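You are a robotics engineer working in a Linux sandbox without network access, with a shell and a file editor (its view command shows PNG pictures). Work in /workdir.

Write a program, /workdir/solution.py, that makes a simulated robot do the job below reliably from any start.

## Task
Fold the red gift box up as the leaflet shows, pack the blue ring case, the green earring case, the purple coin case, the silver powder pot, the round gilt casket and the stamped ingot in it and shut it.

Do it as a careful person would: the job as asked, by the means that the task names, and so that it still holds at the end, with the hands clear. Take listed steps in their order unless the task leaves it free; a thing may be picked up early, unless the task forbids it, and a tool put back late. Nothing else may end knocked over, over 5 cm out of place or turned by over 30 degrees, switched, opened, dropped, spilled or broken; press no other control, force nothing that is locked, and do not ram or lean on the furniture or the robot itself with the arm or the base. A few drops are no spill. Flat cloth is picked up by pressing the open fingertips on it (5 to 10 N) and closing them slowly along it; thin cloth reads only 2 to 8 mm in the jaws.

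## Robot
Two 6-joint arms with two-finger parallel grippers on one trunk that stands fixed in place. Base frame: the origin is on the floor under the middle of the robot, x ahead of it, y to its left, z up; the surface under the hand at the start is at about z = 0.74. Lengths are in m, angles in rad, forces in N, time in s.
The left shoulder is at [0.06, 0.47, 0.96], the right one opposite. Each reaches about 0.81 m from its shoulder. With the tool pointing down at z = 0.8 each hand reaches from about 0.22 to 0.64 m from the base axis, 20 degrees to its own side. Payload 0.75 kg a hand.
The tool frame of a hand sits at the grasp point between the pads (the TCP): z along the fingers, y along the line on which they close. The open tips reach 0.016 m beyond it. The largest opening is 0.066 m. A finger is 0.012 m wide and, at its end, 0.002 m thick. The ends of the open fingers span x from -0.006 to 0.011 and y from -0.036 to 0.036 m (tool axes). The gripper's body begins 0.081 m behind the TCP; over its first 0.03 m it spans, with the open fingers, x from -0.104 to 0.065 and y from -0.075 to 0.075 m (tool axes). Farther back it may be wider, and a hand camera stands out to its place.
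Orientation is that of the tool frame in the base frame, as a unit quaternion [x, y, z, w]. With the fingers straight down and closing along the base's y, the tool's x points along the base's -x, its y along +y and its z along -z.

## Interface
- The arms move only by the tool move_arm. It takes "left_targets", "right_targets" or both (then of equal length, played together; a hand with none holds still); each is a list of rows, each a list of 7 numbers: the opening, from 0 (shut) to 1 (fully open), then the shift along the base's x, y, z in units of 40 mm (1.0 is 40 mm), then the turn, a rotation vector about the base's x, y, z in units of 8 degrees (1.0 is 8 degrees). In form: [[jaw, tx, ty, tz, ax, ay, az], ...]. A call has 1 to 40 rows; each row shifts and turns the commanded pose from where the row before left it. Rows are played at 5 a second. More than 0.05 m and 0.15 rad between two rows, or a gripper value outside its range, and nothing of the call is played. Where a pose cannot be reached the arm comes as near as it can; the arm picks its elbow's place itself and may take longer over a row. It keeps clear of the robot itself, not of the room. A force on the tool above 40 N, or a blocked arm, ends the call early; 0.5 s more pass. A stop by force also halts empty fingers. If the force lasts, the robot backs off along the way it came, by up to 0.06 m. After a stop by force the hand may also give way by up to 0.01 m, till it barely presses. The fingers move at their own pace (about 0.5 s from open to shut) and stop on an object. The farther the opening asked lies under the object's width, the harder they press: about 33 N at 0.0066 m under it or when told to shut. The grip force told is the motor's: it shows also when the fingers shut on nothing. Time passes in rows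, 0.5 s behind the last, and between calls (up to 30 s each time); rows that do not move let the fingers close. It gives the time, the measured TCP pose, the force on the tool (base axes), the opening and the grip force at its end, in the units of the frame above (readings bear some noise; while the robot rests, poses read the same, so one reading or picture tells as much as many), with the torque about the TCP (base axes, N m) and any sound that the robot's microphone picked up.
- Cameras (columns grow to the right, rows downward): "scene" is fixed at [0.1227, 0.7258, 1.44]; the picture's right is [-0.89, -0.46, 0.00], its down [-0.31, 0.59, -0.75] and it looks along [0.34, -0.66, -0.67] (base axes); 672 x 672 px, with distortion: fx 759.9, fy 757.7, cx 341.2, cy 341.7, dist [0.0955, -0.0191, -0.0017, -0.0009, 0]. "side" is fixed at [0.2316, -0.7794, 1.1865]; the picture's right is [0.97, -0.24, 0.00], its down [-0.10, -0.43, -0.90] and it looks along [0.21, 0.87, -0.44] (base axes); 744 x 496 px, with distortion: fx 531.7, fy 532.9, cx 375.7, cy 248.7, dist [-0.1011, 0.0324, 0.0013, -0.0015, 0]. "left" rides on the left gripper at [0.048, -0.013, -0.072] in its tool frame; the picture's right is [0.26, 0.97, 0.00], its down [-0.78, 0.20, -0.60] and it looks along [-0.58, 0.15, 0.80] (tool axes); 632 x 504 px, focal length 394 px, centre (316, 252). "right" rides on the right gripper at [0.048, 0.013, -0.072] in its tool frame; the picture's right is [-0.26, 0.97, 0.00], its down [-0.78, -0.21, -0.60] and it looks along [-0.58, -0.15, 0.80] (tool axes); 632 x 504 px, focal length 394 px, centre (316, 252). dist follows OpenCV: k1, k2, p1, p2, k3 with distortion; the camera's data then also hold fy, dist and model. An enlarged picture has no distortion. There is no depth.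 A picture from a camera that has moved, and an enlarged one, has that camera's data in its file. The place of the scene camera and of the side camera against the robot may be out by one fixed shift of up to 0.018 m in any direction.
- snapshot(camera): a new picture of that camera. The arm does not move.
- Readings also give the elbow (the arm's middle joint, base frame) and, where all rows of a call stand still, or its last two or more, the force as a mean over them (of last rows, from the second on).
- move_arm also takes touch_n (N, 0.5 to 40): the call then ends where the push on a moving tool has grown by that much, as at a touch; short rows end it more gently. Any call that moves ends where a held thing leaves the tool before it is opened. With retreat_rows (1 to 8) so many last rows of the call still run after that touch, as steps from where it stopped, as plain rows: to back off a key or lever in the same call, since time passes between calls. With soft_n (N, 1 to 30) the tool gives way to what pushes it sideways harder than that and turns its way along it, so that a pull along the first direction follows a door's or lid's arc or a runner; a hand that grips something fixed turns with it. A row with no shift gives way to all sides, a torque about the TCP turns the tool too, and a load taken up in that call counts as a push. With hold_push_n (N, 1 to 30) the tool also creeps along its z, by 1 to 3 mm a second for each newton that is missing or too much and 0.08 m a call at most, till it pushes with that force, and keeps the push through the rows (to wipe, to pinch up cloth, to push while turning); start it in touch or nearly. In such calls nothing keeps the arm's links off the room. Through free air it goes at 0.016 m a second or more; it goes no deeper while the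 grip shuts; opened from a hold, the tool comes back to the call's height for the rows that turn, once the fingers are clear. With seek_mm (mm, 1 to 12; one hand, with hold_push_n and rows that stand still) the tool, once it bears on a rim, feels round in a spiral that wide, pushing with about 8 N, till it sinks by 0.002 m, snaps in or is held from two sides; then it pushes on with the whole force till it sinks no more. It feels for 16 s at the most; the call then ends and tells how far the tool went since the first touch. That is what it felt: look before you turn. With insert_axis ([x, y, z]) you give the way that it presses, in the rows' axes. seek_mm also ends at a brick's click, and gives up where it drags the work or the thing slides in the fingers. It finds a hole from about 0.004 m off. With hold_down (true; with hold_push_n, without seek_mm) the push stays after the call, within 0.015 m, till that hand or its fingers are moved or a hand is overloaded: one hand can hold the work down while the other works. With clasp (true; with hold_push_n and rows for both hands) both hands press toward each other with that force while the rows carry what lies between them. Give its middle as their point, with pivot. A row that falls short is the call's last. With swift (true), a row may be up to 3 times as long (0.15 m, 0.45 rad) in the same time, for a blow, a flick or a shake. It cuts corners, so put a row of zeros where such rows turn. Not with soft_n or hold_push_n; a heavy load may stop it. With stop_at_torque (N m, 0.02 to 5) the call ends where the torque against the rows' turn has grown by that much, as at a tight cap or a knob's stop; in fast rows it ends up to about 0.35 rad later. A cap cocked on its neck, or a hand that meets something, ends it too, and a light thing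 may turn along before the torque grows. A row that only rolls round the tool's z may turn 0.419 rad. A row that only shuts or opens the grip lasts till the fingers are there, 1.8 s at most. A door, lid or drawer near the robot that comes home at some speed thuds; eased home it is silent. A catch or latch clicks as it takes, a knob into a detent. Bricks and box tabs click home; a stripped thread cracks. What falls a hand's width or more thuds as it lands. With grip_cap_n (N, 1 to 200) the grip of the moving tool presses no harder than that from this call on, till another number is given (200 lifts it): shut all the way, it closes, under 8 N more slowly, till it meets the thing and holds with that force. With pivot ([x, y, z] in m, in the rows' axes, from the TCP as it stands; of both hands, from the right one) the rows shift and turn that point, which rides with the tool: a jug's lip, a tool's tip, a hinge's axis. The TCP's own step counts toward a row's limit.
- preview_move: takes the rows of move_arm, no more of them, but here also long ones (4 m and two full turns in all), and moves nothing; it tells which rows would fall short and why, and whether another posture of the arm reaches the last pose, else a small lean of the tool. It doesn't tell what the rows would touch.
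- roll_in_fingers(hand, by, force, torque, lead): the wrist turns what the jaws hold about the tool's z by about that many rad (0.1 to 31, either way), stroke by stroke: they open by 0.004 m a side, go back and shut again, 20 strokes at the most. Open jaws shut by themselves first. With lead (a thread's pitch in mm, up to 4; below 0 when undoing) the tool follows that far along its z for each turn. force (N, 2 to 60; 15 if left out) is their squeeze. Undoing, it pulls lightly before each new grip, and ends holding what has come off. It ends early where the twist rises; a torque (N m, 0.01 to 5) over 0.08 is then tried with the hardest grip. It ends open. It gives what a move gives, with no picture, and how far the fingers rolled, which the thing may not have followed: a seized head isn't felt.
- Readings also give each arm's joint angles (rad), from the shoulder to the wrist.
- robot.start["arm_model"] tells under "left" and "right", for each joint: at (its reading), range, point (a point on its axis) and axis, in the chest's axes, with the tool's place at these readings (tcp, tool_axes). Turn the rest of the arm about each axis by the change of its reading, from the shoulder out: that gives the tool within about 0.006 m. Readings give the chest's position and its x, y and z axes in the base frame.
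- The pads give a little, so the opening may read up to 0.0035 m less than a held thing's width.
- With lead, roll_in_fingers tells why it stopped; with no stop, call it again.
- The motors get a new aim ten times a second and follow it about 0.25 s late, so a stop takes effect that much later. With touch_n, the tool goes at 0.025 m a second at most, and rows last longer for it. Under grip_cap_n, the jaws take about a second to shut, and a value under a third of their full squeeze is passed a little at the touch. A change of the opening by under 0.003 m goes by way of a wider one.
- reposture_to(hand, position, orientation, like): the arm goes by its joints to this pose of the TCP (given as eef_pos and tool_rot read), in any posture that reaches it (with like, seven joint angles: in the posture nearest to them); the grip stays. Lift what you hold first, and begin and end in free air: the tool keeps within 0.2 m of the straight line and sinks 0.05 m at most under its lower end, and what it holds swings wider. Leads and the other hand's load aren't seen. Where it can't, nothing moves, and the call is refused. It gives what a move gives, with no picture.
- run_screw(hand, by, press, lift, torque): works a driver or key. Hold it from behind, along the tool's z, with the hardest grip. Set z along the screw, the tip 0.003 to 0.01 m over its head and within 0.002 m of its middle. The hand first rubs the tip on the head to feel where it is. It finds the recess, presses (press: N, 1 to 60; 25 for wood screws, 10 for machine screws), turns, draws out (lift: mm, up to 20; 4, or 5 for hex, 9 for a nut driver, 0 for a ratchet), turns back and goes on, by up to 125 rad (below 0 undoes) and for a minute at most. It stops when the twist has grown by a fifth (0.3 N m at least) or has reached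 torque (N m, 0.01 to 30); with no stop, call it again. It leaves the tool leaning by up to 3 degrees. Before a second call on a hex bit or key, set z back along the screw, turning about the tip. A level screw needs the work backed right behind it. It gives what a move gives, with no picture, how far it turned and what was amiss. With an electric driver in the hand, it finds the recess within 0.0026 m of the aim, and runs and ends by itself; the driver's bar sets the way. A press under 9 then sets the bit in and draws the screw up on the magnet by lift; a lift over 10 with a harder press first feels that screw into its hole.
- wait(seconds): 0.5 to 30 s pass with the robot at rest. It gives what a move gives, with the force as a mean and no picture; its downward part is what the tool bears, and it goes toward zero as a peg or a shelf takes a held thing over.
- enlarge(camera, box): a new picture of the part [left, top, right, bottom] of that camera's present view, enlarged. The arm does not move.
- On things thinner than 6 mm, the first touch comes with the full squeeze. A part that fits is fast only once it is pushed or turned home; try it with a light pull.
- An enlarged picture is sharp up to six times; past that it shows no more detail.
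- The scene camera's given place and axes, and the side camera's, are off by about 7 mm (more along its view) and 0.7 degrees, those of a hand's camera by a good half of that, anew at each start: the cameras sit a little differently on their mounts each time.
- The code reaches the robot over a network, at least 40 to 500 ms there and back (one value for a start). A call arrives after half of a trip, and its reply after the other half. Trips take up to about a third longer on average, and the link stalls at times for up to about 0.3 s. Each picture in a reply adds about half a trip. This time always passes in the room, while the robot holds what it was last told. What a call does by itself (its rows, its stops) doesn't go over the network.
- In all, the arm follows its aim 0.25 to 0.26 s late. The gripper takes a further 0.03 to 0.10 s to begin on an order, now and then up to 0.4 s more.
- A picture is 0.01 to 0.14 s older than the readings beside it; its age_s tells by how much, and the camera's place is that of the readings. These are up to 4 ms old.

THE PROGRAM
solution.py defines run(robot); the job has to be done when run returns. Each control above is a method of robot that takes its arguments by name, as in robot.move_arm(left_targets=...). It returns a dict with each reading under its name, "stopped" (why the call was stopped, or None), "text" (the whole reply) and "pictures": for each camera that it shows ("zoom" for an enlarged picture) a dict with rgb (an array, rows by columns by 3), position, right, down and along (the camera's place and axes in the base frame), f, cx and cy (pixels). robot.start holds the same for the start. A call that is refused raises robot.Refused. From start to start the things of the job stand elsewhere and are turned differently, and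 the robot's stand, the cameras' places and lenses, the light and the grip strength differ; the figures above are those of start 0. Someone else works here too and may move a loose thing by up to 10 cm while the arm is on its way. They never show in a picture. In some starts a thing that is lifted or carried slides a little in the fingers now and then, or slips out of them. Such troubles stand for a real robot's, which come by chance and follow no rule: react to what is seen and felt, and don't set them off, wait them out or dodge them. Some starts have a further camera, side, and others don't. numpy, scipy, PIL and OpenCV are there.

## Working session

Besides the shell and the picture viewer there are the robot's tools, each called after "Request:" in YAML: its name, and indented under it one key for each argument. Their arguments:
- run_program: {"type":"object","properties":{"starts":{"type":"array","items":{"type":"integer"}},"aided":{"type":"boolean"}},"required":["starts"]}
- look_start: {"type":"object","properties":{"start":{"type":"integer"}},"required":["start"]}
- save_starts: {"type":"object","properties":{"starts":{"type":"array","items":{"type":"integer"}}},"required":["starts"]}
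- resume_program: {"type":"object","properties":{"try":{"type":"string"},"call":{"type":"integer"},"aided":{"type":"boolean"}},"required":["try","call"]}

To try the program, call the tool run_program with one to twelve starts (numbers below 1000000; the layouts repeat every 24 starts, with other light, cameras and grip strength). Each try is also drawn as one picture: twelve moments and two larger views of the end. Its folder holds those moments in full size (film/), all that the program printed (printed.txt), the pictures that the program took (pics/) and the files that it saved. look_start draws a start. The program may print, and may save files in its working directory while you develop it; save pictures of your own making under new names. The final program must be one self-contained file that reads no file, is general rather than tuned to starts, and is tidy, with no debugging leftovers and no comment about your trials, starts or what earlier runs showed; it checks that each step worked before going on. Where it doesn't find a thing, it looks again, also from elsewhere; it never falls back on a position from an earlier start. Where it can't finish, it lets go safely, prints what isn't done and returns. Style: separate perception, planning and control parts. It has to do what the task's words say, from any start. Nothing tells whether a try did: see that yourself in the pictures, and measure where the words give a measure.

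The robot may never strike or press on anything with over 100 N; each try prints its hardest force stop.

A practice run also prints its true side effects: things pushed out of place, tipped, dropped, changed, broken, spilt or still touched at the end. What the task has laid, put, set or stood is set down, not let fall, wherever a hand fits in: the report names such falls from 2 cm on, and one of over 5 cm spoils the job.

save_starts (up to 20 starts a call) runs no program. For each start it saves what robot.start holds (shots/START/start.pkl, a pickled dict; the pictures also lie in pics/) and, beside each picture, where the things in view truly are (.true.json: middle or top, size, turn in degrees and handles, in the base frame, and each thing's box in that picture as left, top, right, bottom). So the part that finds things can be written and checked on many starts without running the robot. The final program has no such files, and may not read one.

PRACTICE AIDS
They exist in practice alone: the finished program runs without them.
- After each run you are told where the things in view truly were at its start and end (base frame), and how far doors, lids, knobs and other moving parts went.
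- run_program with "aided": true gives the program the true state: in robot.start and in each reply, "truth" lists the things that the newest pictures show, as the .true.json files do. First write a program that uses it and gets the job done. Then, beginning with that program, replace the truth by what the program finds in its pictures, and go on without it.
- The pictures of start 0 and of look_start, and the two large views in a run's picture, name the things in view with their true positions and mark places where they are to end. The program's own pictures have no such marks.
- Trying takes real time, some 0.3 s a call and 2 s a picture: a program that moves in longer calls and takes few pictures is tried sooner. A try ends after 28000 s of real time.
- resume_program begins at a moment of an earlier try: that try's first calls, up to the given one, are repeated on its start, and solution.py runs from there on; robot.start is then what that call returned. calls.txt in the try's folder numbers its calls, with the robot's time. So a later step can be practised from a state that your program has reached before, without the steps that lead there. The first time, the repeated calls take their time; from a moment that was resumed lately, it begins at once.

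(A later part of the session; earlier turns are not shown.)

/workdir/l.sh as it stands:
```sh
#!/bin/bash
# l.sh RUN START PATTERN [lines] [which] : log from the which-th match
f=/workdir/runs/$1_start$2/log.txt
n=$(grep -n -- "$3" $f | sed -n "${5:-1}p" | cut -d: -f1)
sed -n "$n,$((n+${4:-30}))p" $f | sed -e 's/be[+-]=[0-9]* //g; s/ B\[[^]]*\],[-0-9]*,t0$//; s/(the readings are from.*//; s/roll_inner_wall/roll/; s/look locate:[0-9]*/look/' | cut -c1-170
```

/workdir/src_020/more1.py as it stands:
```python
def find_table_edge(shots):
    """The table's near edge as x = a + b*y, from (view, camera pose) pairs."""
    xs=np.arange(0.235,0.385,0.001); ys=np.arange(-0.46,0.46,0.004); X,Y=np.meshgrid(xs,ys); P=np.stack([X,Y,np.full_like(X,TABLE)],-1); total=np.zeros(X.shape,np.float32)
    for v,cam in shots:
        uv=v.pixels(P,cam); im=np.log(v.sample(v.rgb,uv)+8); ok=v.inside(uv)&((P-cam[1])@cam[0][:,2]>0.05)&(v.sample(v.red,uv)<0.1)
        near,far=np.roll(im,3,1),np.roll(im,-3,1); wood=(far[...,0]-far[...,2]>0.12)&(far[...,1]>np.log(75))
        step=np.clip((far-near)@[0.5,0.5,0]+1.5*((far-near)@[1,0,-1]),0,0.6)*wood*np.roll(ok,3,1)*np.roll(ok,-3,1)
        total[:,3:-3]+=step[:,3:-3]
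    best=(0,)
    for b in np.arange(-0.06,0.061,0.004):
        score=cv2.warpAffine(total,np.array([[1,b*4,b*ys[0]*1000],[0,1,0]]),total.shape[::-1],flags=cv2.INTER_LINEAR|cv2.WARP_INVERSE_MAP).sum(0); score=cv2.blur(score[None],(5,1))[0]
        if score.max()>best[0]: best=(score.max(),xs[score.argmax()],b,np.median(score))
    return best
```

```bash
cd /workdir && sed -n 97,184p runs/024_start5/log.txt | grep " l at\|TEXT\|==" | cut -c1-110; grep -n reposture runs/024_start5/calls.txt
```

```text
== crease ('side+', (86, 154)) t=311
== carry [0.405 0.06  0.   ] t=311
#130 carry:1604 l at[-97 42 27] e[0.7 1.7 -1.2] F[-1 1 4] o1.6 | be-=-12 fe-=-12 s-=88 B[0.427 0.056 0.741],0,
#131 carry:1607 l at[-117 44 26] e[2.6 0.1 -0.3] F[7 -8 -3] o1.6 | be-=-12 fe-=-12 s-=88 B[0.407 0.058 0.742],
#132 carry:1611 l at[-100 41 75] e[1.5 0.0 -1.8] F[0 -0 -6] o29.8 | be-=-12 fe-=-12 s-=87 B[0.407 0.058 0.742]
== prise left lean14 rest0 t=332
#139 land:1633 l at[117 36 4] e[-0.7 0.4 1.3] F[-5 5 16] o64.9 |  B[0.407 0.058 0.742],0,t0
#140 land:1633 l at[117 36 3] e[-0.4 -0.1 -0.7] F[11 -8 6] o65.8 |  B[0.407 0.058 0.741],0,t0
#141 land:1633 l at[117 36 3] e[0.2 0.2 -0.3] F[14 -9 5] o65.8 |  B[0.407 0.058 0.741],0,t0
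#142 prise:1671 l at[115 36 3] e[1.3 0.1 -0.4] F[11 -7 14] o59.7 |  B[0.408 0.057 0.741],0,t0
#143 prise:1677 l at[94 37 18] e[-5.7 1.7 -5.7] F[1 2 24] o36.9 | s+=16 B[0.404 0.057 0.741],2,t0
#144 leave:1648 l at[110 38 60] e[1.6 0.5 1.6] F[-12 8 1] o65.7 | s+=16 B[0.401 0.058 0.741],2,t0
== prise left lean14 rest15 t=348
#148 land:1633 l at[116 37 3] e[0.4 1.7 -0.0] F[-9 8 15] o65.9 | s+=16 B[0.401 0.058 0.741],2,t0
#149 land:1633 l at[116 37 4] e[-0.0 0.2 0.2] F[12 -9 6] o65.8 | s+=16 B[0.401 0.058 0.741],2,t0
#150 prise:1671 l at[114 37 4] e[1.8 -0.0 0.6] F[10 -7 10] o54.5 | s+=17 B[0.402 0.058 0.741],2,t0
#151 prise:1677 l at[98 42 21] e[-1.0 5.0 -2.6] F[1 3 25] o42.2 | s+=64 B[0.392 0.058 0.741],4,t0
#152 leave:1648 l at[116 43 59] e[2.9 1.5 0.4] F[-12 9 1] o66.1 | s+=30 B[0.391 0.058 0.741],4,t0
== prise left lean14 rest28 t=363
#156 land:1633 l at[112 36 3] e[-1.3 0.9 -0.4] F[-5 5 16] o62.4 | s+=30 B[0.391 0.058 0.741],4,t0
#157 prise:1671 l at[111 36 4] e[1.5 0.1 0.5] F[8 -5 16] o44.5 | s+=36 B[0.392 0.058 0.741],4,t0
#158 prise:1677 l at[93 39 16] e[-3.9 3.1 -5.8] F[5 -1 20] o29.4 | s+=103 B[0.387 0.059 0.741],4,t0
#159 leave:1648 l at[108 39 61] e[2.3 0.3 2.2] F[-11 9 1] o65.6 | s+=52 B[0.375 0.059 0.741],4,t0
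== wrap left lean14 rest52 goal154 t=378
#163 land:1633 l at[96 37 4] e[-2.6 1.4 -0.5] F[-9 8 17] o65.9 | s+=52 B[0.375 0.059 0.741],4,t0
#164 wrap:1698 l at[73 38 11] e[3.4 1.0 1.3] F[-1 2 17] o17.3 | s-=87 be+=-10 fe+=-10 s+=141 B[0.375 0.059 0.7
#166 wrap:1701 l at[91 36 22] e[5.0 -0.3 2.0] F[-6 8 4] o53.7 | s+=83 B[0.358 0.058 0.741],4,t0
#167 leave:1648 l at[102 38 65] e[2.5 1.9 2.4] F[-10 7 2] o66.1 | s+=83 B[0.358 0.058 0.741],4,t0
== carry [0.405 0.06  0.   ] t=403
#174 carry:1604 l at[-97 41 27] e[0.7 0.8 -1.3] F[1 -1 5] o1.6 | be-=-12 fe-=-12 s-=88 B[0.359 0.058 0.742],4,
#175 carry:1607 l at[-47 44 27] e[2.3 0.4 0.8] F[-5 8 2] o1.6 | be-=-12 fe-=-12 s-=88 B[0.406 0.059 0.742],1,t
#176 carry:1611 l at[-99 40 76] e[1.7 -0.4 -0.7] F[0 0 -6] o30.1 | be-=-12 fe-=-12 s-=87 B[0.407 0.059 0.742],
== wrap left lean14 rest84 goal154 t=424
#183 land:1633 l at[80 36 4] e[-2.6 1.0 -0.7] F[1 1 19] o66.1 | s+=82 B[0.407 0.058 0.741],1,t0
#184 wrap:1698 l at[61 37 14] e[5.2 1.2 3.6] F[-6 8 27] o25.2 | s-=87 be+=-23 fe+=-23 s+=147 B[0.409 0.058 0.7
#185   TEXT stopped (left hand): the force on the tool passed its limit at 40 N (the readings are from after t
#186 wrap:1701 l at[87 22 56] e[18.7 -14.2 36.9] F[-7 8 2] o51.1 | be+=-18 fe+=-18 s+=89 B[0.395 0.057 0.742],
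#187 leave:1648 l at[102 19 98] e[19.3 -12.9 35.4] F[-12 8 0] o65.4 | be+=-18 fe+=-18 s+=89 B[0.395 0.057 0.74
#188 crease:1733 l at[97 58 143] e[21.1 -13.7 30.5] F[14 -8 -2] o65.4 | be-=-12 be+=-18 fe+=-18 s+=89 B[0.395 
#190 park:1505 l at[-56 290 241] e[15.7 -12.0 31.4] F[8 -3 1] o65.4 | be-=-12 be+=-18 B[0.395 0.057 0.742],0,t
== fold_ear back ear- t=455
#194 fold_ear:1752 l at[-94 101 125] e[16.3 -2.0 23.4] F[-4 6 -0] o65.4 | be-=-12 fe-=-12 s-=87 fe+=-18 B[0.39
#196 fold_ear:1755 l at[-98 101 90] e[9.6 -2.1 28.1] F[2 -2 5] o65.4 | be-=-12 s-=87 fe+=-18 B[0.396 0.058 0.7
#197 fold_ear:1756 l at[-103 104 48] e[2.5 1.3 21.3] F[-0 0 4] o0.0 | be-=-12 s-=87 fe+=-18 B[0.396 0.058 0.74
#198 fold_ear:1757 l at[-77 26 49] e[6.0 -4.6 21.2] F[7 -10 -4] o0.0 | be-=-12 fe-=-12 s-=87 fe+=-18 B[0.396 0
#200 fold_ear:1759 l at[-55 62 51] e[5.4 -5.3 21.9] F[7 -8 -6] o0.0 | be-=-12 fe-=-12 s-=87 fe+=-18 B[0.396 0.
#201 fold_ear:1761 l at[-54 61 86] e[6.3 -6.4 21.7] F[-0 -1 -7] o26.1 | be-=-12 fe-=-12 s-=87 fe+=-18 B[0.396 
#202 fold_ear:1762 l at[-56 60 135] e[8.2 -7.1 21.0] F[2 0 -6] o66.0 | be-=-12 fe-=-12 s-=87 fe+=-18 B[0.396 0
#204 locate:1539 l at[-120 102 118] e[6.3 2.8 20.7] F[5 -8 -2] o66.0 | be-=-12 fe-=-12 s-=87 fe+=-18 B[0.396 0
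#206 fold_ear:1752 l at[-100 105 114] e[10.0 1.5 12.0] F[-6 6 0] o66.0 | be-=-12 fe-=-12 s-=87 fe+=-18 B[0.396
#208 fold_ear:1755 l at[-103 108 79] e[4.7 5.0 17.2] F[1 -1 4] o66.0 | be-=-12 s-=87 fe+=-18 B[0.396 0.058 0.7
#209 fold_ear:1756 l at[-109 114 38] e[-3.3 10.4 11.4] F[1 -1 2] o1.9 | be-=-12 s-=86 fe+=-18 B[0.396 0.058 0.
#210 fold_ear:1757 l at[-89 22 42] e[-3.5 -8.0 14.4] F[7 -15 -3] o2.7 | front=-2 be-=158 fe-=-12 s-=75 fe+=-18
#212 fold_ear:1759 l at[-53 69 47] e[6.8 1.8 17.3] F[9 -6 0] o2.1 | be-=89 s-=79 fe+=-18 B[0.398 0.059 0.742],
#213 fold_ear:1761 l at[-59 67 72] e[1.3 -0.7 7.6] F[1 -0 -7] o25.9 | be-=89 fe-=-12 s-=79 fe+=-18 B[0.398 0.0
#214 fold_ear:1762 l at[-61 63 119] e[3.7 -4.5 5.1] F[1 -0 -6] o66.0 | be-=89 fe-=-12 s-=79 fe+=-18 B[0.398 0.
== fold_ear back ear+ t=518
#216 fold_ear:1752 l at[123 93 101] e[10.2 -9.6 -0.8] F[-15 8 -0] o66.0 | fe-=-12 be+=-18 fe+=-18 s+=89 B[0.39
#218 fold_ear:1755 l at[117 95 60] e[6.4 -7.5 -2.3] F[3 -1 3] o66.0 | be+=-18 fe+=-18 s+=89 B[0.398 0.059 0.74
#219 fold_ear:1756 l at[113 100 19] e[3.9 -2.6 -7.4] F[-1 0 4] o2.5 | be+=-18 fe+=-18 s+=88 B[0.400 0.059 0.74
#220 fold_ear:1757 l at[90 32 23] e[7.1 0.8 -5.7] F[5 -4 6] o3.2 | fe-=-12 be+=154 fe+=-18 s+=78 B[0.402 0.059
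#222 fold_ear:1759 l at[67 67 27] e[7.2 -0.7 -2.6] F[16 -13 -4] o2.8 | be+=88 fe+=-18 s+=82 B[0.400 0.059 0.74
#223 fold_ear:1761 l at[70 66 57] e[9.5 -1.2 -7.2] F[2 -0 -6] o25.4 | be+=87 fe+=-18 s+=82 B[0.400 0.059 0.742
#224 fold_ear:1762 l at[76 64 106] e[12.0 -3.3 -8.2] F[2 -1 -6] o65.5 | fe-=-12 be+=87 fe+=-18 s+=82 B[0.400 0
#227 park:1505 l at[-75 295 214] e[8.4 -1.2 3.6] F[7 -3 -2] o65.5 | be-=89 be+=87 B[0.400 0.058 0.742],-2,t0
1:1 7.6 s reposture_to
2:2 9.3 s reposture_to
105:105 261.4 s reposture_to
106:106 262.2 s reposture_to
```

```bash
cd /workdir && ls src; grep -n "def \|^[A-Z_]* *=" src/more1.py; sed -n '/^def front_point/,/^def roll_t/p' src/more1.py | head -120
```

```text
card.py
ctl.py
dev.py
est.py
fold.py
geo.py
job.py
kin.py
more1.py
more2.py
more3.py
1:def find_table_edge(shots):
15:def front_point(front,r,out=0.0):
17:def clamp_key(front,top,short):
19:def outer_key(y,z,gap,tilt): return y+gap*np.cos(np.radians(tilt)),z-gap*np.sin(np.radians(tilt)),gap,tilt
20:PLOUGH=[outer_key(y,z,30,-42) for y,z in((-182,34),(-180,6),(-154,6),(-149,24),(-139,45),(-124,62))]
21:def bend_keys(end,short): return [clamp_key(46,8,short),clamp_key(38,35,short+0.5),clamp_key(26,65,short+1),clamp_key(14,95,short+2),clamp_key(5,end,short+3)]
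22:LOOSE=[outer_key(y,z,66,t) for y,z,t in((-150,75,-42),(-136,22,-42),(-124,4.5,-42),(-110,4.5,-42),(-104,20,-44),(-96,31,-48),(-84,39,-52),(-71,41,-52))]
24:def bend_top(J,end,short):
36:def loose_roll(J):
42:def overview(J):
def front_point(front,r,out=0.0):
    a=np.radians(front); return np.array([-69,1.5])+r*np.array([-np.cos(a),np.sin(a)])+out*np.array([-np.sin(a),-np.cos(a)])
def clamp_key(front,top,short):
    e=np.radians(front+top); return(*(front_point(front,47)+short*np.array([-np.cos(e),np.sin(e)])),0,front+top-90)
def outer_key(y,z,gap,tilt): return y+gap*np.cos(np.radians(tilt)),z-gap*np.sin(np.radians(tilt)),gap,tilt
PLOUGH=[outer_key(y,z,30,-42) for y,z in((-182,34),(-180,6),(-154,6),(-149,24),(-139,45),(-124,62))]
def bend_keys(end,short): return [clamp_key(46,8,short),clamp_key(38,35,short+0.5),clamp_key(26,65,short+1),clamp_key(14,95,short+2),clamp_key(5,end,short+3)]
LOOSE=[outer_key(y,z,66,t) for y,z,t in((-150,75,-42),(-136,22,-42),(-124,4.5,-42),(-110,4.5,-42),(-104,20,-44),(-96,31,-48),(-84,39,-52),(-71,41,-52))]
for y,z,tilt in((-36,66,-48),(-39,50,-38),(-42,39,-24),(-50,31,-10),(-56,28,-3),(-60.5,27,0)): LOOSE.append((y,z,(y+70.5)/np.cos(np.radians(tilt)),tilt))
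def bend_top(J,end,short):
    A,E,h=J.arms,J.est,J.right; keys=bend_keys(end,short); back=[keys[-1],clamp_key(9,100,2.5),clamp_key(13,76,2)]
    g=choose_grip(J,'front',lambda g:[across(g,*k[:4]) for k in PLOUGH+keys+[clamp_key(13,76,110)]],[h],0); print('== bend',g.lean,end,short)
    A.move({h:h.swing(*across(g,-160,85,30,-42),gap=WIDE)+h.stay(1)},learn=True); A.look(h); g.place()
    A.move({h:h.line(*across(g,*PLOUGH[0]),gap=0.03)},learn=True,grip_cap_n=40)
    A.move({h:sweep(g,PLOUGH[:3])},tag='under'); trace(g,PLOUGH[2:],7,chunk=3,tag='plough')
    trace(g,[(*clamp_key(48,10,44)[:2],0,-40),clamp_key(48,10,30),clamp_key(46,10,10)],6,jaws=0.022,tag='astride'); trace(g,[clamp_key(46,10,10),keys[0]],4,jaws=0.011,exact=True,tag='deep')
    A.zoom('side',J.at(0,-100,30),0.1); A.move({h:h.stay(4,gap=0)},tag='clamp')
    for i in range(4): trace(g,keys[i:i+2],6,tag=f'bend{i}')
    A.zoom('side',J.at(0,-100,30),0.1); A.read(J.robot.wait(seconds=2.5)); A.n+=1; A.report(h,'dwell'); h.strain=np.zeros(6)
    A.move({h:sweep(g,back)+h.stay(2,gap=0.03)+h.line(*across(g,*clamp_key(13,76,110)),gap=WIDE)},tag='off')
    E.disturb(0.004,1.5); from_truth(J); locate(J,h)
def loose_roll(J):
    A,E,h=J.arms,J.est,J.right; keys=LOOSE; g=choose_grip(J,'front',lambda g:[across(g,*k[:4]) for k in keys],[h],0); print('== loose',g.lean)
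    A.move({h:h.line(*across(g,*keys[0]),gap=WIDE)+sweep(g,keys[:2],14)},learn=True,grip_cap_n=40); A.move({h:sweep(g,keys[1:4])})
    for i,j in((3,7),(7,8),(8,9),(9,10),(10,11),(11,13)):
        if not trace(g,keys[i:j+1],6 if j<9 else 4,tag=f'roll{j}',most=18): break
    finish_roll(J,g,keys[-1])
def overview(J):
    A,E=J.arms,J.est
    for x,y,az,pitch,roll in((0.30,0.30,-25,100,0),(0.42,0.42,0,95,50),(0.44,0.22,-30,92,-55)):
        A.move({h:h.swing(np.array([x,y*h.side,0.97]),aim(az*h.side,pitch,roll*h.side)) for h in A.hands},learn=True)
        for h in A.hands: A.dump(h,'table'); J.shots.append((h.name,h.q,A.snap(h)))
```

```bash
cd /workdir && sed -n '/^def finish_roll/,/^def /p' src/*.py | head -30; grep -n "bend_top\|loose_roll" src/*.py | cut -c1-260; ls runs | grep "^02[23]"; f=runs/022_start*/log.txt; for d in $(ls -d runs/022_start* | head -2); do echo $d; n=$(grep -n "== bend" $d/log.txt | head -1 | cut -d: -f1); sed -n "$n,+75p" $d/log.txt | sed -e 's/be[+-]=[0-9]* //g' | cut -c1-165; done | head -100
```

```text
def finish_roll(J,g,key):
    A,E,h=J.arms,J.est,J.right; y,z=key[:2]; A.zoom('side',J.at(0,-69,30),0.1)
    if not A.blocked:
        A.move({h:h.stay(5,gap=0)},tag='nip',grip_cap_n=14); trace(g,[key,(y-1,z,9,0)],jaws=0,exact=True,tag='true')
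        if not A.clicks: trace(g,[key,(y-1,z-6,9,0)],2,jaws=0,most=24,tag='down')
        if not A.clicks: A.move({h:h.stay(4,gap=0)},tag='squeeze',grip_cap_n=33); trace(g,[key,(y-3,z-6,9,8)],4,jaws=0,most=24,tag='rock')
    h.strain=np.zeros(6); h.goal=h.q; p,R=h.aimed()
    A.move({h:h.stay(2,push=np.zeros(3))+h.line(p+J.way(0,0.004),gap=0.034)+h.stay(1)+h.line(p+UP*0.085,gap=WIDE)},tag='off',grip_cap_n=30); A.zoom('side',J.at(0,-69,30),0.1)
    E.disturb(0.004,1.5)
def lid_point(back,lid,along,out=0.0):
src/more1.py:24:def bend_top(J,end,short):
src/more1.py:36:def loose_roll(J):
022_start0
022_start2
022_start20
022_start5
022_start8
022_start9
023_start5
runs/022_start0
== bend 4 128 0
#192 look r True (99, 123, 1.5)  B[0.4066 -0.0474 1.2] top=9 inner=11 side+=87 fear+=89 bear+=87 side-=85 fear-=87 bear-=89 | bear+=87 inner=21 bear-=89 top=1 side+=
#194 under r e[-0.9 -0.5 -0.1] r[-0.1 0.2 -0.4] F[-5 -2 5] o29.6 g0 | inner=21 top=1 bear+=87 bear-=89 side+=87 fear+=89 B[0.406, -0.046, 0.741],2,t0
#198 plough r e[2.4 -1.1 0.6] r[0.0 -0.6 -0.5] F[1 -2 -8] o30.0 g1 | inner=39 bear+=87 top=9 front=30 bear-=89 fear+=89 side+=87 B[0.406, -0.046, 0.742],2,t0
      effort [-2.2  0.9  6.9]
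#202 astride r e[2.8 -3.1 1.5] r[0.1 -0.4 -0.3] F[3 -5 5] o22.7 g2 | inner=38 top=9 front=30 bear+=87 fear+=89 bear-=89 fear-=87 B[0.406, -0.046, 0.741],2,t0
      effort [ 3.8 10.  -3.1]
#204 deep r e[-3.2 1.1 -0.7] r[0.3 0.3 0.2] F[2 -3 2] o11.0 g2 | top=4 inner=22 front=44 bear+=87 fear+=89 bear-=89 fear-=87 B[0.406, -0.045, 0.741],2,t0
#205 deep r e[-3.8 1.4 -1.2] r[0.0 0.4 0.3] F[-6 -6 1] o11.0 g2 | top=4 inner=22 front=44 bear+=87 fear+=89 fear-=87 bear-=89 B[0.406, -0.045, 0.741],2,t0
#206 deep r e[-2.0 1.5 -0.7] r[-0.1 0.3 0.2] F[-4 -4 -4] o11.0 g1 | top=4 inner=22 front=44 bear+=87 fear+=89 bear-=89 fear-=87 B[0.406, -0.045, 0.742],2,t0
#207 deep r e[-1.3 2.0 0.0] r[-0.0 0.0 0.4] F[7 2 -6] o11.0 g2 | top=4 inner=22 front=45 bear+=87 fear+=89 bear-=89 fear-=87 B[0.406, -0.045, 0.742],2,t0
      effort [ 5.9  6.  -0.9]
#209 clamp r e[0.1 -0.8 -0.2] r[0.0 0.1 -0.2] F[5 2 -0] o2.2 g33 | top=3 inner=9 front=48 bear+=87 fear+=89 bear-=89 fear-=87 B[0.406, -0.046, 0.742],2,t0
#211 bend0 r e[-0.5 5.4 4.6] r[0.4 -0.5 -0.1] F[-8 -4 6] o2.5 g33 | top=18 inner=12 front=49 bear+=87 fear+=89 bear-=89 fear-=87 B[0.406, -0.046, 0.741],2,t0
      effort [ 8.6  4.9 -7.5]
#213 bend1 r e[-0.2 -1.3 -0.1] r[-0.0 0.3 -0.1] F[-10 -6 7] o3.5 g33 | top=59 inner=12 front=27 bear+=87 fear+=89 bear-=89 fear-=87 B[0.406, -0.046, 0.741],2,t0
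      effort [ 8.1  4.5 -8.2]
#215 bend2 r e[0.6 -1.5 1.8] r[0.3 -0.2 0.1] F[-11 -9 7] o2.7 g33 | inner=11 top=86 front=18 bear+=87 fear+=89 fear-=87 bear-=89 B[0.406, -0.046, 0.741],2,t0
      effort [ 15.8  11.9 -14. ]
#218 bend3 r e[1.8 -3.0 0.7] r[-0.3 0.3 0.0] F[-13 -17 11] o2.9 g33 | inner=25 top=107 front=7 bear+=87 fear+=89 fear-=87 bear-=89 B[0.407, -0.045, 0.741],2,t0
      effort [  8.8   9.5 -10.4]
#220 dwell r e[0.3 0.1 0.0] r[-0.3 -0.1 0.0] F[-13 -15 10] o2.9 g33 | inner=25 top=108 front=7 bear+=87 fear+=89 fear-=87 bear-=89 B[0.407, -0.045, 0.741],2,t0
#221 off r e[-0.8 -0.2 -4.6] r[-0.0 0.2 0.2] F[1 2 -6] o65.9 g0 | bear+=87 bear-=89 inner=18 side+=87 top=61 side-=86 B[0.407, -0.045, 0.741],2,t0
#222 look r True (59, 68, 2.7)  B[0.4079 -0.0472 1.8] front=9 top=63 inner=20 side+=87 fear+=88 bear+=87 side-=86 fear-=87 bear-=89 | bear+=87 bear-=89 inner=18 side
== loose 0
#230 roll7 r e[4.2 -2.2 0.3] r[-0.3 -0.2 -0.9] F[-7 -8 3] o65.9 g0 | top=61 inner=19 front=88 bear+=87 fear+=89 bear-=89 fear-=92 B[0.407, -0.046, 0.741],2,t0
      effort [-10.6  -5.3   5.8]
#233 roll8 r e[0.5 -1.0 0.3] r[0.2 0.3 -0.3] F[-2 -10 8] o51.3 g1 | top=60 inner=19 front=91 bear+=87 fear+=93 fear-=94 bear-=89 B[0.407, -0.046, 0.741],2,t0
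      effort [-7.1  0.4  2.1]
#236 roll9 r e[1.4 -2.2 -0.7] r[0.6 0.2 -0.3] F[3 0 0] o43.2 g1 | top=71 inner=28 front=85 bear+=87 fear+=90 fear-=91 bear-=89 B[0.407, -0.045, 0.741],2,t0
   TEXT stopped in row 1 (right hand): the held thing left the tool; the commanded pose is now the measured one
#237 roll9 l e[1.2 0.2 0.1] r[0.2 0.1 -0.1] F[2 0 11] o0.0 g24 | top=68 inner=28 front=90 back=1 bear+=87 fear+=91 fear-=94 bear-=89 B[0.407, -0.044, 0.742],2,t1
#237 roll9 r e[0.9 0.0 1.5] r[0.4 -0.3 0.3] F[-0 -5 -8] o40.2 g3 | top=68 inner=28 front=90 back=1 bear+=87 fear+=91 fear-=94 bear-=89 B[0.407, -0.044, 0.742],2,t1
      effort [-7.3  0.7  5.2]
#239 roll10 r e[2.4 -0.5 3.7] r[3.9 -0.3 -0.4] F[5 3 0] o34.7 g1 | top=78 inner=32 front=86 bear+=87 fear+=92 fear-=91 bear-=89 B[0.407, -0.043, 0.741],2,t0
   TEXT stopped in row 2 (right hand): the held thing left the tool; the commanded pose is now the measured one
#240 roll10 l e[1.4 1.1 0.2] r[0.0 -0.1 -0.4] F[5 -4 11] o0.0 g25 | top=80 inner=31 front=87 bear+=87 fear+=91 fear-=91 bear-=89 B[0.406, -0.043, 0.741],2,t0
#240 roll10 r e[-0.4 0.8 4.1] r[0.1 -0.5 -0.3] F[-2 -7 0] o34.0 g3 | top=80 inner=31 front=87 bear+=87 fear+=91 fear-=91 bear-=89 B[0.406, -0.043, 0.741],2,t0
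      effort [  7.5  14.1 -14.6]
   TEXT stopped in row 2 (right hand): the held thing left the tool; the commanded pose is now the measured one
   TEXT stopped in row 1 (right hand): the held thing left the tool; the commanded pose is now the measured one
   TEXT stopped in row 1 (right hand): the held thing left the tool; the commanded pose is now the measured one
#244 roll11 r e[1.0 3.6 3.4] r[1.2 -0.2 -0.2] F[6 5 1] o24.3 g2 | top=96 inner=39 front=89 bear+=87 fear+=90 fear-=90 bear-=89 B[0.407, -0.041, 0.741],2,t0
   TEXT stopped in row 2 (right hand): the held thing left the tool; the commanded pose is now the measured one
#245 roll11 l e[2.0 1.3 0.3] r[-0.1 -0.1 -0.3] F[0 0 2] o0.0 g24 | top=96 inner=46 front=88 bear+=87 fear+=90 fear-=90 bear-=89 B[0.407, -0.041, 0.741],2,t0
   TEXT stopped in row 1 (right hand): the held thing left the tool; the commanded pose is now the measured one
#245 roll11 r e[0.8 2.2 2.6] r[1.0 -0.2 -0.3] F[-1 -1 0] o21.1 g3 | top=96 inner=46 front=88 bear+=87 fear+=90 fear-=90 bear-=89 B[0.407, -0.041, 0.741],2,t0
   TEXT stopped in row 1 (right hand): the held thing left the tool; the commanded pose is now the measured one
#246 roll11 l e[1.9 1.4 0.2] r[0.2 -0.1 -0.1] F[8 -7 8] o0.0 g24 | top=96 inner=45 front=88 bear+=87 fear+=90 fear-=90 bear-=89 B[0.407, -0.041, 0.741],2,t0
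#246 roll11 r e[0.7 2.3 2.8] r[0.2 -0.5 -0.0] F[-5 -7 4] o21.1 g3 | top=96 inner=45 front=88 bear+=87 fear+=90 fear-=90 bear-=89 B[0.407, -0.041, 0.741],2,t0
      effort [-4.4 -0.9 -8.7]
#248 roll13 r e[0.3 5.5 4.5] r[0.7 -0.6 -0.0] F[-3 -2 8] o15.2 g20 | top=98 inner=61 front=89 bear+=87 fear+=90 fear-=90 bear-=89 B[0.407, -0.041, 0.741],2,t0
      effort [ -8.8  -7.  -11.6]
#250 nip r e[-0.1 -0.0 0.0] r[-0.1 0.1 0.0] F[-2 -2 8] o15.1 g14 | top=98 inner=61 front=89 bear+=87 fear+=90 fear-=90 bear-=89 B[0.407, -0.04, 0.741],2,t0
#251 true r e[0.0 5.7 4.5] r[0.7 -0.6 0.2] F[12 13 13] o15.2 g14 | top=98 inner=61 front=89 bear+=87 fear+=90 fear-=90 bear-=89 B[0.406, -0.041, 0.741],2,t0
#252 true r e[-0.8 5.0 4.2] r[0.5 -0.4 0.2] F[3 6 9] o15.2 g14 | top=98 inner=61 front=89 bear+=87 fear+=90 fear-=90 bear-=89 B[0.405, -0.041, 0.741],2,t0
#253 true r e[-1.0 5.0 4.2] r[0.5 -0.4 0.3] F[3 9 11] o15.2 g14 | top=97 inner=61 front=89 bear+=87 fear+=90 fear-=90 bear-=89 B[0.405, -0.041, 0.741],2,t0
#254 true r e[-1.0 4.9 4.2] r[0.5 -0.4 0.4] F[8 13 13] o15.2 g14 | top=97 inner=61 front=89 bear+=87 fear+=90 fear-=90 bear-=89 B[0.405, -0.041, 0.741],2,t0
      effort [ -0.8  -5.3 -17.5]
#256 down r e[-0.9 5.0 9.6] r[0.8 -0.7 0.7] F[-4 4 27] o15.4 g15 | top=97 inner=61 front=89 bear+=87 fear+=90 fear-=90 bear-=89 B[0.405, -0.042, 0.741],2,t0
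      effort [ 22.9  15.2 -54.8]
#257 squeeze r e[-0.4 0.1 -0.0] r[-0.1 -0.1 -0.2] F[7 10 4] o15.2 g33 | top=97 inner=62 front=89 bear+=87 fear+=90 fear-=90 bear-=89 B[0.405, -0.042, 0.741],2,t0
#259 rock r e[-0.7 6.6 8.5] r[0.8 -0.6 0.3] F[-10 -4 22] o17.1 g33 | top=97 inner=62 front=89 bear+=87 fear+=90 fear-=90 bear-=89 B[0.405, -0.042, 0.741],2,t0
      effort [  3.7  -3.1 -29.1]
#260 off r e[5.9 0.6 5.7] r[0.0 -0.9 0.1] F[2 3 -5] o65.9 g0 | bear+=87 inner=35 bear-=89 top=62 side+=89 front=52 B[0.405, -0.042, 0.741],2,t0
clicks 0
runs/022_start2
== bend 4 131 -1
#182 look r True (79, 88, 0.8)  B[0.4063 -0.0566 1.2] top=9 inner=6 side+=86 fear+=88 bear+=89 side-=86 fear-=88 bear-=89 | bear+=88 bear-=89 inner=14 top=1 side+=86
#184 under r e[1.7 -0.5 -0.4] r[-0.2 -0.2 -0.4] F[-7 -4 4] o30.3 g0 | inner=16 top=3 bear+=88 front=1 bear-=89 fear+=88 side+=86 B[0.411, -0.055, 0.741],2,t0
#188 plough r e[0.0 0.4 1.0] r[0.1 -0.1 -0.1] F[-1 -2 -9] o30.4 g1 | inner=25 back=1 top=8 bear+=88 front=35 bear-=89 fear+=88 side+=86 B[0.411, -0.055, 0.743],2,t1
      effort [2.2 1.8 3.8]
#192 astride r e[1.0 -2.3 -0.6] r[-0.1 0.1 -0.0] F[3 -3 3] o22.4 g1 | inner=20 top=6 front=34 bear+=88 fear+=88 bear-=89 fear-=89 B[0.411, -0.055, 0.741],2,t0
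      effort [-1.2  3.1  0.4]
#194 deep r e[-0.4 1.5 0.5] r[-0.1 -0.1 0.3] F[-8 -8 4] o11.9 g2 | top=4 inner=16 front=44 bear+=88 fear+=88 bear-=89 fear-=89 B[0.411, -0.055, 0.741],2,t0
#195 deep r e[-0.4 1.7 0.3] r[0.1 -0.0 0.2] F[6 -1 0] o11.7 g2 | top=4 inner=16 front=44 bear+=88 fear+=88 bear-=89 fear-=89 B[0.411, -0.055, 0.741],2,t0
#196 deep r e[-0.5 1.6 0.3] r[0.2 0.2 -0.1] F[9 2 -6] o11.6 g2 | top=4 inner=16 front=44 bear+=88 fear+=88 bear-=89 fear-=89 B[0.411, -0.055, 0.741],2,t0
#197 deep r e[-0.9 0.0 -1.1] r[-0.3 -0.7 0.7] F[9 3 -6] o11.2 g0 | top=4 inner=16 front=42 bear+=88 fear+=88 bear-=89 fear-=89 B[0.411, -0.055, 0.741],2,t0
      effort [1.9 3.3 0.1]
#199 clamp r e[-0.0 -0.3 0.1] r[0.2 0.4 -0.4] F[5 2 -0] o2.7 g24 | top=5 inner=10 front=46 bear+=88 fear+=88 bear-=89 fear-=89 B[0.411, -0.055, 0.742],2,t0
#201 bend0 r e[-0.8 3.6 3.3] r[0.4 0.1 -0.0] F[-10 -6 9] o3.6 g24 | top=18 inner=14 front=46 bear+=88 fear+=88 bear-=89 fear-=89 B[0.411, -0.055, 0.741],2,t0
      effort [-1.3 -1.8 -3. ]
#203 bend1 r e[-0.6 -0.5 0.3] r[-0.1 0.1 -0.3] F[-11 -9 9] o4.0 g25 | top=59 inner=14 front=27 bear+=88 fear+=88 bear-=89 fear-=89 B[0.411, -0.055, 0.741],2,t0
      effort [ 2.5  1.  -5. ]
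#205 bend2 r e[-0.1 -1.3 -0.4] r[-0.4 -0.2 0.4] F[-11 -12 7] o2.6 g24 | inner=12 top=89 front=13 bear+=88 fear+=88 bear-=89 fear-=89 B[0.411, -0.055, 0.741],2,t0
      effort [  9.9   7.2 -10.4]
#208 bend3 r e[0.6 -1.1 3.3] r[-0.3 0.3 -0.0] F[-14 -18 12] o3.1 g24 | inner=24 top=106 front=9 bear+=88 fear+=88 fear-=89 bear-=89 B[0.411, -0.054, 0.741],2,t0
      effort [ 7.   6.6 -9.8]
#210 dwell r e[0.2 0.4 0.1] r[-0.1 -0.1 0.0] F[-7 -9 10] o2.9 g24 | inner=24 top=108 front=9 bear+=88 fear+=88 fear-=89 bear-=89 B[0.411, -0.054, 0.741],2,t0
#211 off r e[-1.0 4.1 -1.1] r[0.2 0.2 0.4] F[0 0 -6] o65.9 g0 | bear+=88 bear-=89 inner=13 side+=86 top=61 side-=86 B[0.411, -0.054, 0.741],2,t0
#212 look r True (87, 92, 2.5)  B[0.4071 -0.0563 1.6] front=11 top=63 inner=15 side+=86 fear+=88 bear+=88 side-=86 fear-=89 bear-=89 | bear+=88 bear-=89 inner=13 sid
== loose 0
#220 roll7 r e[7.0 -2.4 1.8] r[-0.3 -0.7 -0.9] F[-8 -8 4] o65.9 g0 | inner=13 top=61 front=87 bear+=88 fear+=89 bear-=89 fear-=89 B[0.411, -0.054, 0.741],2,t0
      effort [-4.3 -0.1  3.3]
#223 roll8 r e[1.6 -0.4 1.0] r[-0.1 -0.1 -0.3] F[-4 -7 6] o51.9 g1 | top=59 inner=13 front=91 bear+=88 fear+=93 fear-=93 bear-=89 B[0.411, -0.054, 0.741],2,t0
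      effort [-5.8  0.2  1.6]
#226 roll9 r e[1.2 -1.5 1.6] r[1.0 0.0 0.2] F[-0 -1 0] o43.6 g0 | top=74 inner=19 front=86 bear+=88 fear+=89 fear-=90 bear-=89 B[0.412, -0.054, 0.741],2,t0
   TEXT stopped in row 1 (right hand): the held thing left the tool; the commanded pose is now the measured one
#227 roll9 l e[0.5 2.2 0.1] r[0.2 -0.1 0.1] F[2 2 15] o0.1 g17 | top=72 inner=20 front=91 bear+=88 fear+=92 fear-=94 bear-=89 B[0.412, -0.052, 0.742],2,t0
```

```bash
cd /workdir && for s in 8 21; do ./l.sh 024 $s "== squeeze_front" 9 | cut -c1-150; done; grep -l "top=7[5-9] .*inner=10\|inner=10[0-4] .*top=7[5-9]" runs/*/log.txt
```

```text
== squeeze_front  t=809
#355 squeeze_front:1798 r at[1 -65 19] e[1.5 1.6 3.4] F[12 11 -10] o8.2 | back=2 front=90 inner=110 fe-=90 fe+=90 top=70 B[0.414 -0.054 0.743],2,t2
#356 zoom | back=2 front=90 inner=110 fe-=90 fe+=90 top=70 B[0.414 -0.054 0.743],2,t2
#357 roll:1811 r at[6 -56 111] e[4.2 5.5 6.5] F[-0 -0 -5] o66.1 | front=52 inner=61 s+=88 top=45
#358 zoom | front=52 inner=60 s+=88 top=45
#359 let_go:1568 l at[19 50 61] e[4.2 -3.9 5.2] F[6 -8 -8] o0.0 | front=52 inner=60 fe+=88 s+=88 top=45
#360 park:1505 l at[-66 414 220] e[4.0 -2.9 10.3] F[7 -4 0] o65.9 | front=52 inner=60 fe-=89 top=45
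#360 park:1505 r at[-84 -300 221] e[5.2 3.2 11.3] F[7 4 0] o66.1 | front=52 inner=60 fe-=89 top=45
#364 look r ok 114/155 m0,2 69/86 1.3s B[0.4140 -0.0533 2.3] front=52 top=50 inner=54 s+=86 fe+=87 s-=86 fe-=87 | front=52 inner=60 fe-=89 s-=86 fe+=8
#366 look l ok 207/247 m1,0 1.0s B[0.4157 -0.0537 2.3] front=52 top=54 inner=51 s+=86 fe+=87 s-=86 fe-=88 | front=52 inner=60 fe-=89 s-=86 top=45
== squeeze_front  t=906
#397 squeeze_front:1798 r at[1 -63 24] e[1.2 4.1 7.9] F[10 11 -6] o15.6 | back=2 front=89 inner=87 fe-=90 fe+=90 top=80 B[0.410 -0.055 0.743],2,t2
#398 squeeze_front:1801 r at[1 -63 25] e[1.3 4.8 11.0] F[-10 -10 4] o14.8 | back=2 front=90 inner=94 fe-=91 fe+=90 top=74 B[0.410 -0.055 0.744],2,t2
#399 squeeze_front:1801 r at[1 -64 21] e[1.5 3.5 7.8] F[-11 -10 5] o13.7 | front=91 inner=101 fe-=91 fe+=91 top=71
#400 squeeze_front:1801 r at[2 -66 20] e[2.1 2.3 8.1] F[6 8 3] o9.0 | front=90 inner=110 fe-=90 fe+=90 top=70
#401 zoom | front=90 inner=110 fe-=90 fe+=90 top=70
#402 roll:1811 r at[6 -61 111] e[4.1 1.0 6.0] F[-0 -1 -7] o65.9 | front=90 inner=108 s+=89 top=70
#403 zoom | front=90 inner=108 s+=89 top=70
#404 let_go:1568 l at[15 51 62] e[0.7 -3.2 6.3] F[9 -9 -7] o0.0 | front=52 inner=61 fe+=89 s+=89 top=52
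#405 park:1505 l at[-62 411 222] e[4.7 -3.8 12.1] F[8 -3 -0] o65.9 | front=52 inner=61 fe-=88 fe+=89 top=52
runs/022_start5/log.txt
```

```bash
cd /workdir && grep -n "top=7[5-9] .*inner=10\|inner=10[0-4] .*top=7[5-9]" runs/022_start5/log.txt | head -3 | cut -c1-200; n=$(grep -n "top=7[5-9] .*inner=10\|inner=10[0-4] .*top=7[5-9]" runs/022_start5/log.txt | head -1 | cut -d: -f1); sed -n "$((n-14)),$((n+12))p" runs/022_start5/log.txt | sed -e 's/[bf]ear[+-]=[0-9]* //g' | cut -c1-165
```

```text
164:#200 rock r e[2.3 1.0 2.4] r[-0.0 -0.2 0.4] F[-8 -6 5] o9.6 g32 | top=79 inner=102 front=90 fear-=90 bear+=87 fear+=90 bear-=87 B[0.416, -0.06, 0.742],4,t0
166:#201 off r e[1.9 0.5 -0.9] r[-0.1 -0.4 -0.3] F[0 -1 -7] o66.0 g0 | bear+=87 top=77 bear-=87 inner=102 front=90 side+=89 fear-=90 B[0.416, -0.06, 0.741],4,t0
168:#207 look r True (161, 278, 2.8)  B[0.4176 -0.0576 3.9] front=89 top=77 inner=102 side+=88 fear+=90 bear+=87 side-=89 fear-=90 bear-=87 | fear-=90 side-=89 top=77 inner=102 front=90 bear-=87 fear+
      effort [-8.1 -2.7 -9.2]
#188 roll9 r e[-8.9 -0.9 -9.9] r[-1.3 1.1 0.6] F[-4 -6 9] o16.7 g14 | top=86 inner=78 front=89 B[0.409, -0.061, 0.741],1,t0
      effort [-9.  -6.7  1.5]
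#189 roll10 r e[-8.6 1.9 -4.2] r[-0.1 0.6 0.8] F[-12 -13 5] o15.6 g27 | top=79 inner=86 front=90 B[0.409, -0.061, 0.741],1,t0
      effort [ 4.6  4.2 -4.8]
#191 nip r e[0.7 -0.0 0.4] r[-0.6 -0.1 0.0] F[-12 -14 7] o15.9 g16 | top=78 inner=86 front=90 B[0.41, -0.061, 0.741],1,t0
#192 true r e[-4.7 2.7 -2.5] r[-0.6 0.3 1.1] F[-4 -2 -4] o15.2 g14 | top=78 inner=88 front=90 B[0.412, -0.06, 0.742],2,t1
#193 true r e[-2.9 1.9 -3.6] r[-0.1 -0.2 0.5] F[7 10 -6] o14.7 g13 | top=78 inner=90 front=89 B[0.413, -0.06, 0.742],3,t0
#194 true r e[-2.2 1.5 -1.2] r[0.0 0.4 -0.1] F[-4 -0 -9] o13.5 g13 | top=75 inner=96 front=89 back=1 B[0.413, -0.06, 0.743],3,t1
#195 true r e[-1.4 1.3 -0.9] r[0.1 0.3 0.1] F[6 12 -8] o12.8 g11 | top=73 inner=98 front=89 back=1 B[0.414, -0.06, 0.743],3,t1
      effort [-1.  -7.1  9.4]
#197 down r e[1.4 0.9 3.8] r[0.0 -0.4 0.1] F[-5 -0 2] o12.0 g12 | top=71 inner=102 front=89 B[0.416, -0.06, 0.742],4,t1
      effort [ -9.4 -16.1   8. ]
#198 squeeze r e[1.3 -1.7 -0.9] r[0.0 -0.0 0.1] F[-5 -1 3] o8.8 g29 | top=71 inner=110 front=90 B[0.416, -0.06, 0.742],4,t0
#200 rock r e[2.3 1.0 2.4] r[-0.0 -0.2 0.4] F[-8 -6 5] o9.6 g32 | top=79 inner=102 front=90 B[0.416, -0.06, 0.742],4,t0
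      effort [ -9.1 -14.5   3.1]
#201 off r e[1.9 0.5 -0.9] r[-0.1 -0.4 -0.3] F[0 -1 -7] o66.0 g0 | top=77 inner=102 front=90 side+=89 B[0.416, -0.06, 0.741],4,t0
clicks 0
#207 look r True (161, 278, 2.8)  B[0.4176 -0.0576 3.9] front=89 top=77 inner=102 side+=88 side-=89 | side-=89 top=77 inner=102 front=90 B[0.416, -0.06, 0.742],4,t0
== carry left 0 [ 0.4176 -0.0576  0.0674] [0.399 0.    0.   ]
#210 grasp l e[-0.1 1.6 -3.5] r[0.4 0.3 0.2] F[-0 1 4] o2.0 g31 | side-=89 inner=102 top=77 front=90 B[0.416, -0.06, 0.742],4,t0
#211 carry l e[0.2 -0.7 0.3] r[0.0 0.0 0.1] F[6 -13 -3] o2.0 g31 | side-=89 inner=102 top=77 front=90 B[0.398, -0.002, 0.742],0,t0
   felt [ 0.3993 -0.0005  0.0012]
#213 look l True (114, 184, 0.4)  B[0.3995 -0.0005 0.2] front=89 top=77 inner=102 side+=88 side-=89 | side-=89 top=77 inner=102 front=90 B[0.398, -0.002, 0.742],0,t0
== wing- left lean 4
#216 look l False (71, 140, 1.6)  B[0.3995 -0.0005 0.2] front=89 top=77 inner=102 side+=88 side-=89 | side-=89 B[0.398, -0.002, 0.742],0,t0
   VISION FAILED, truth used
```

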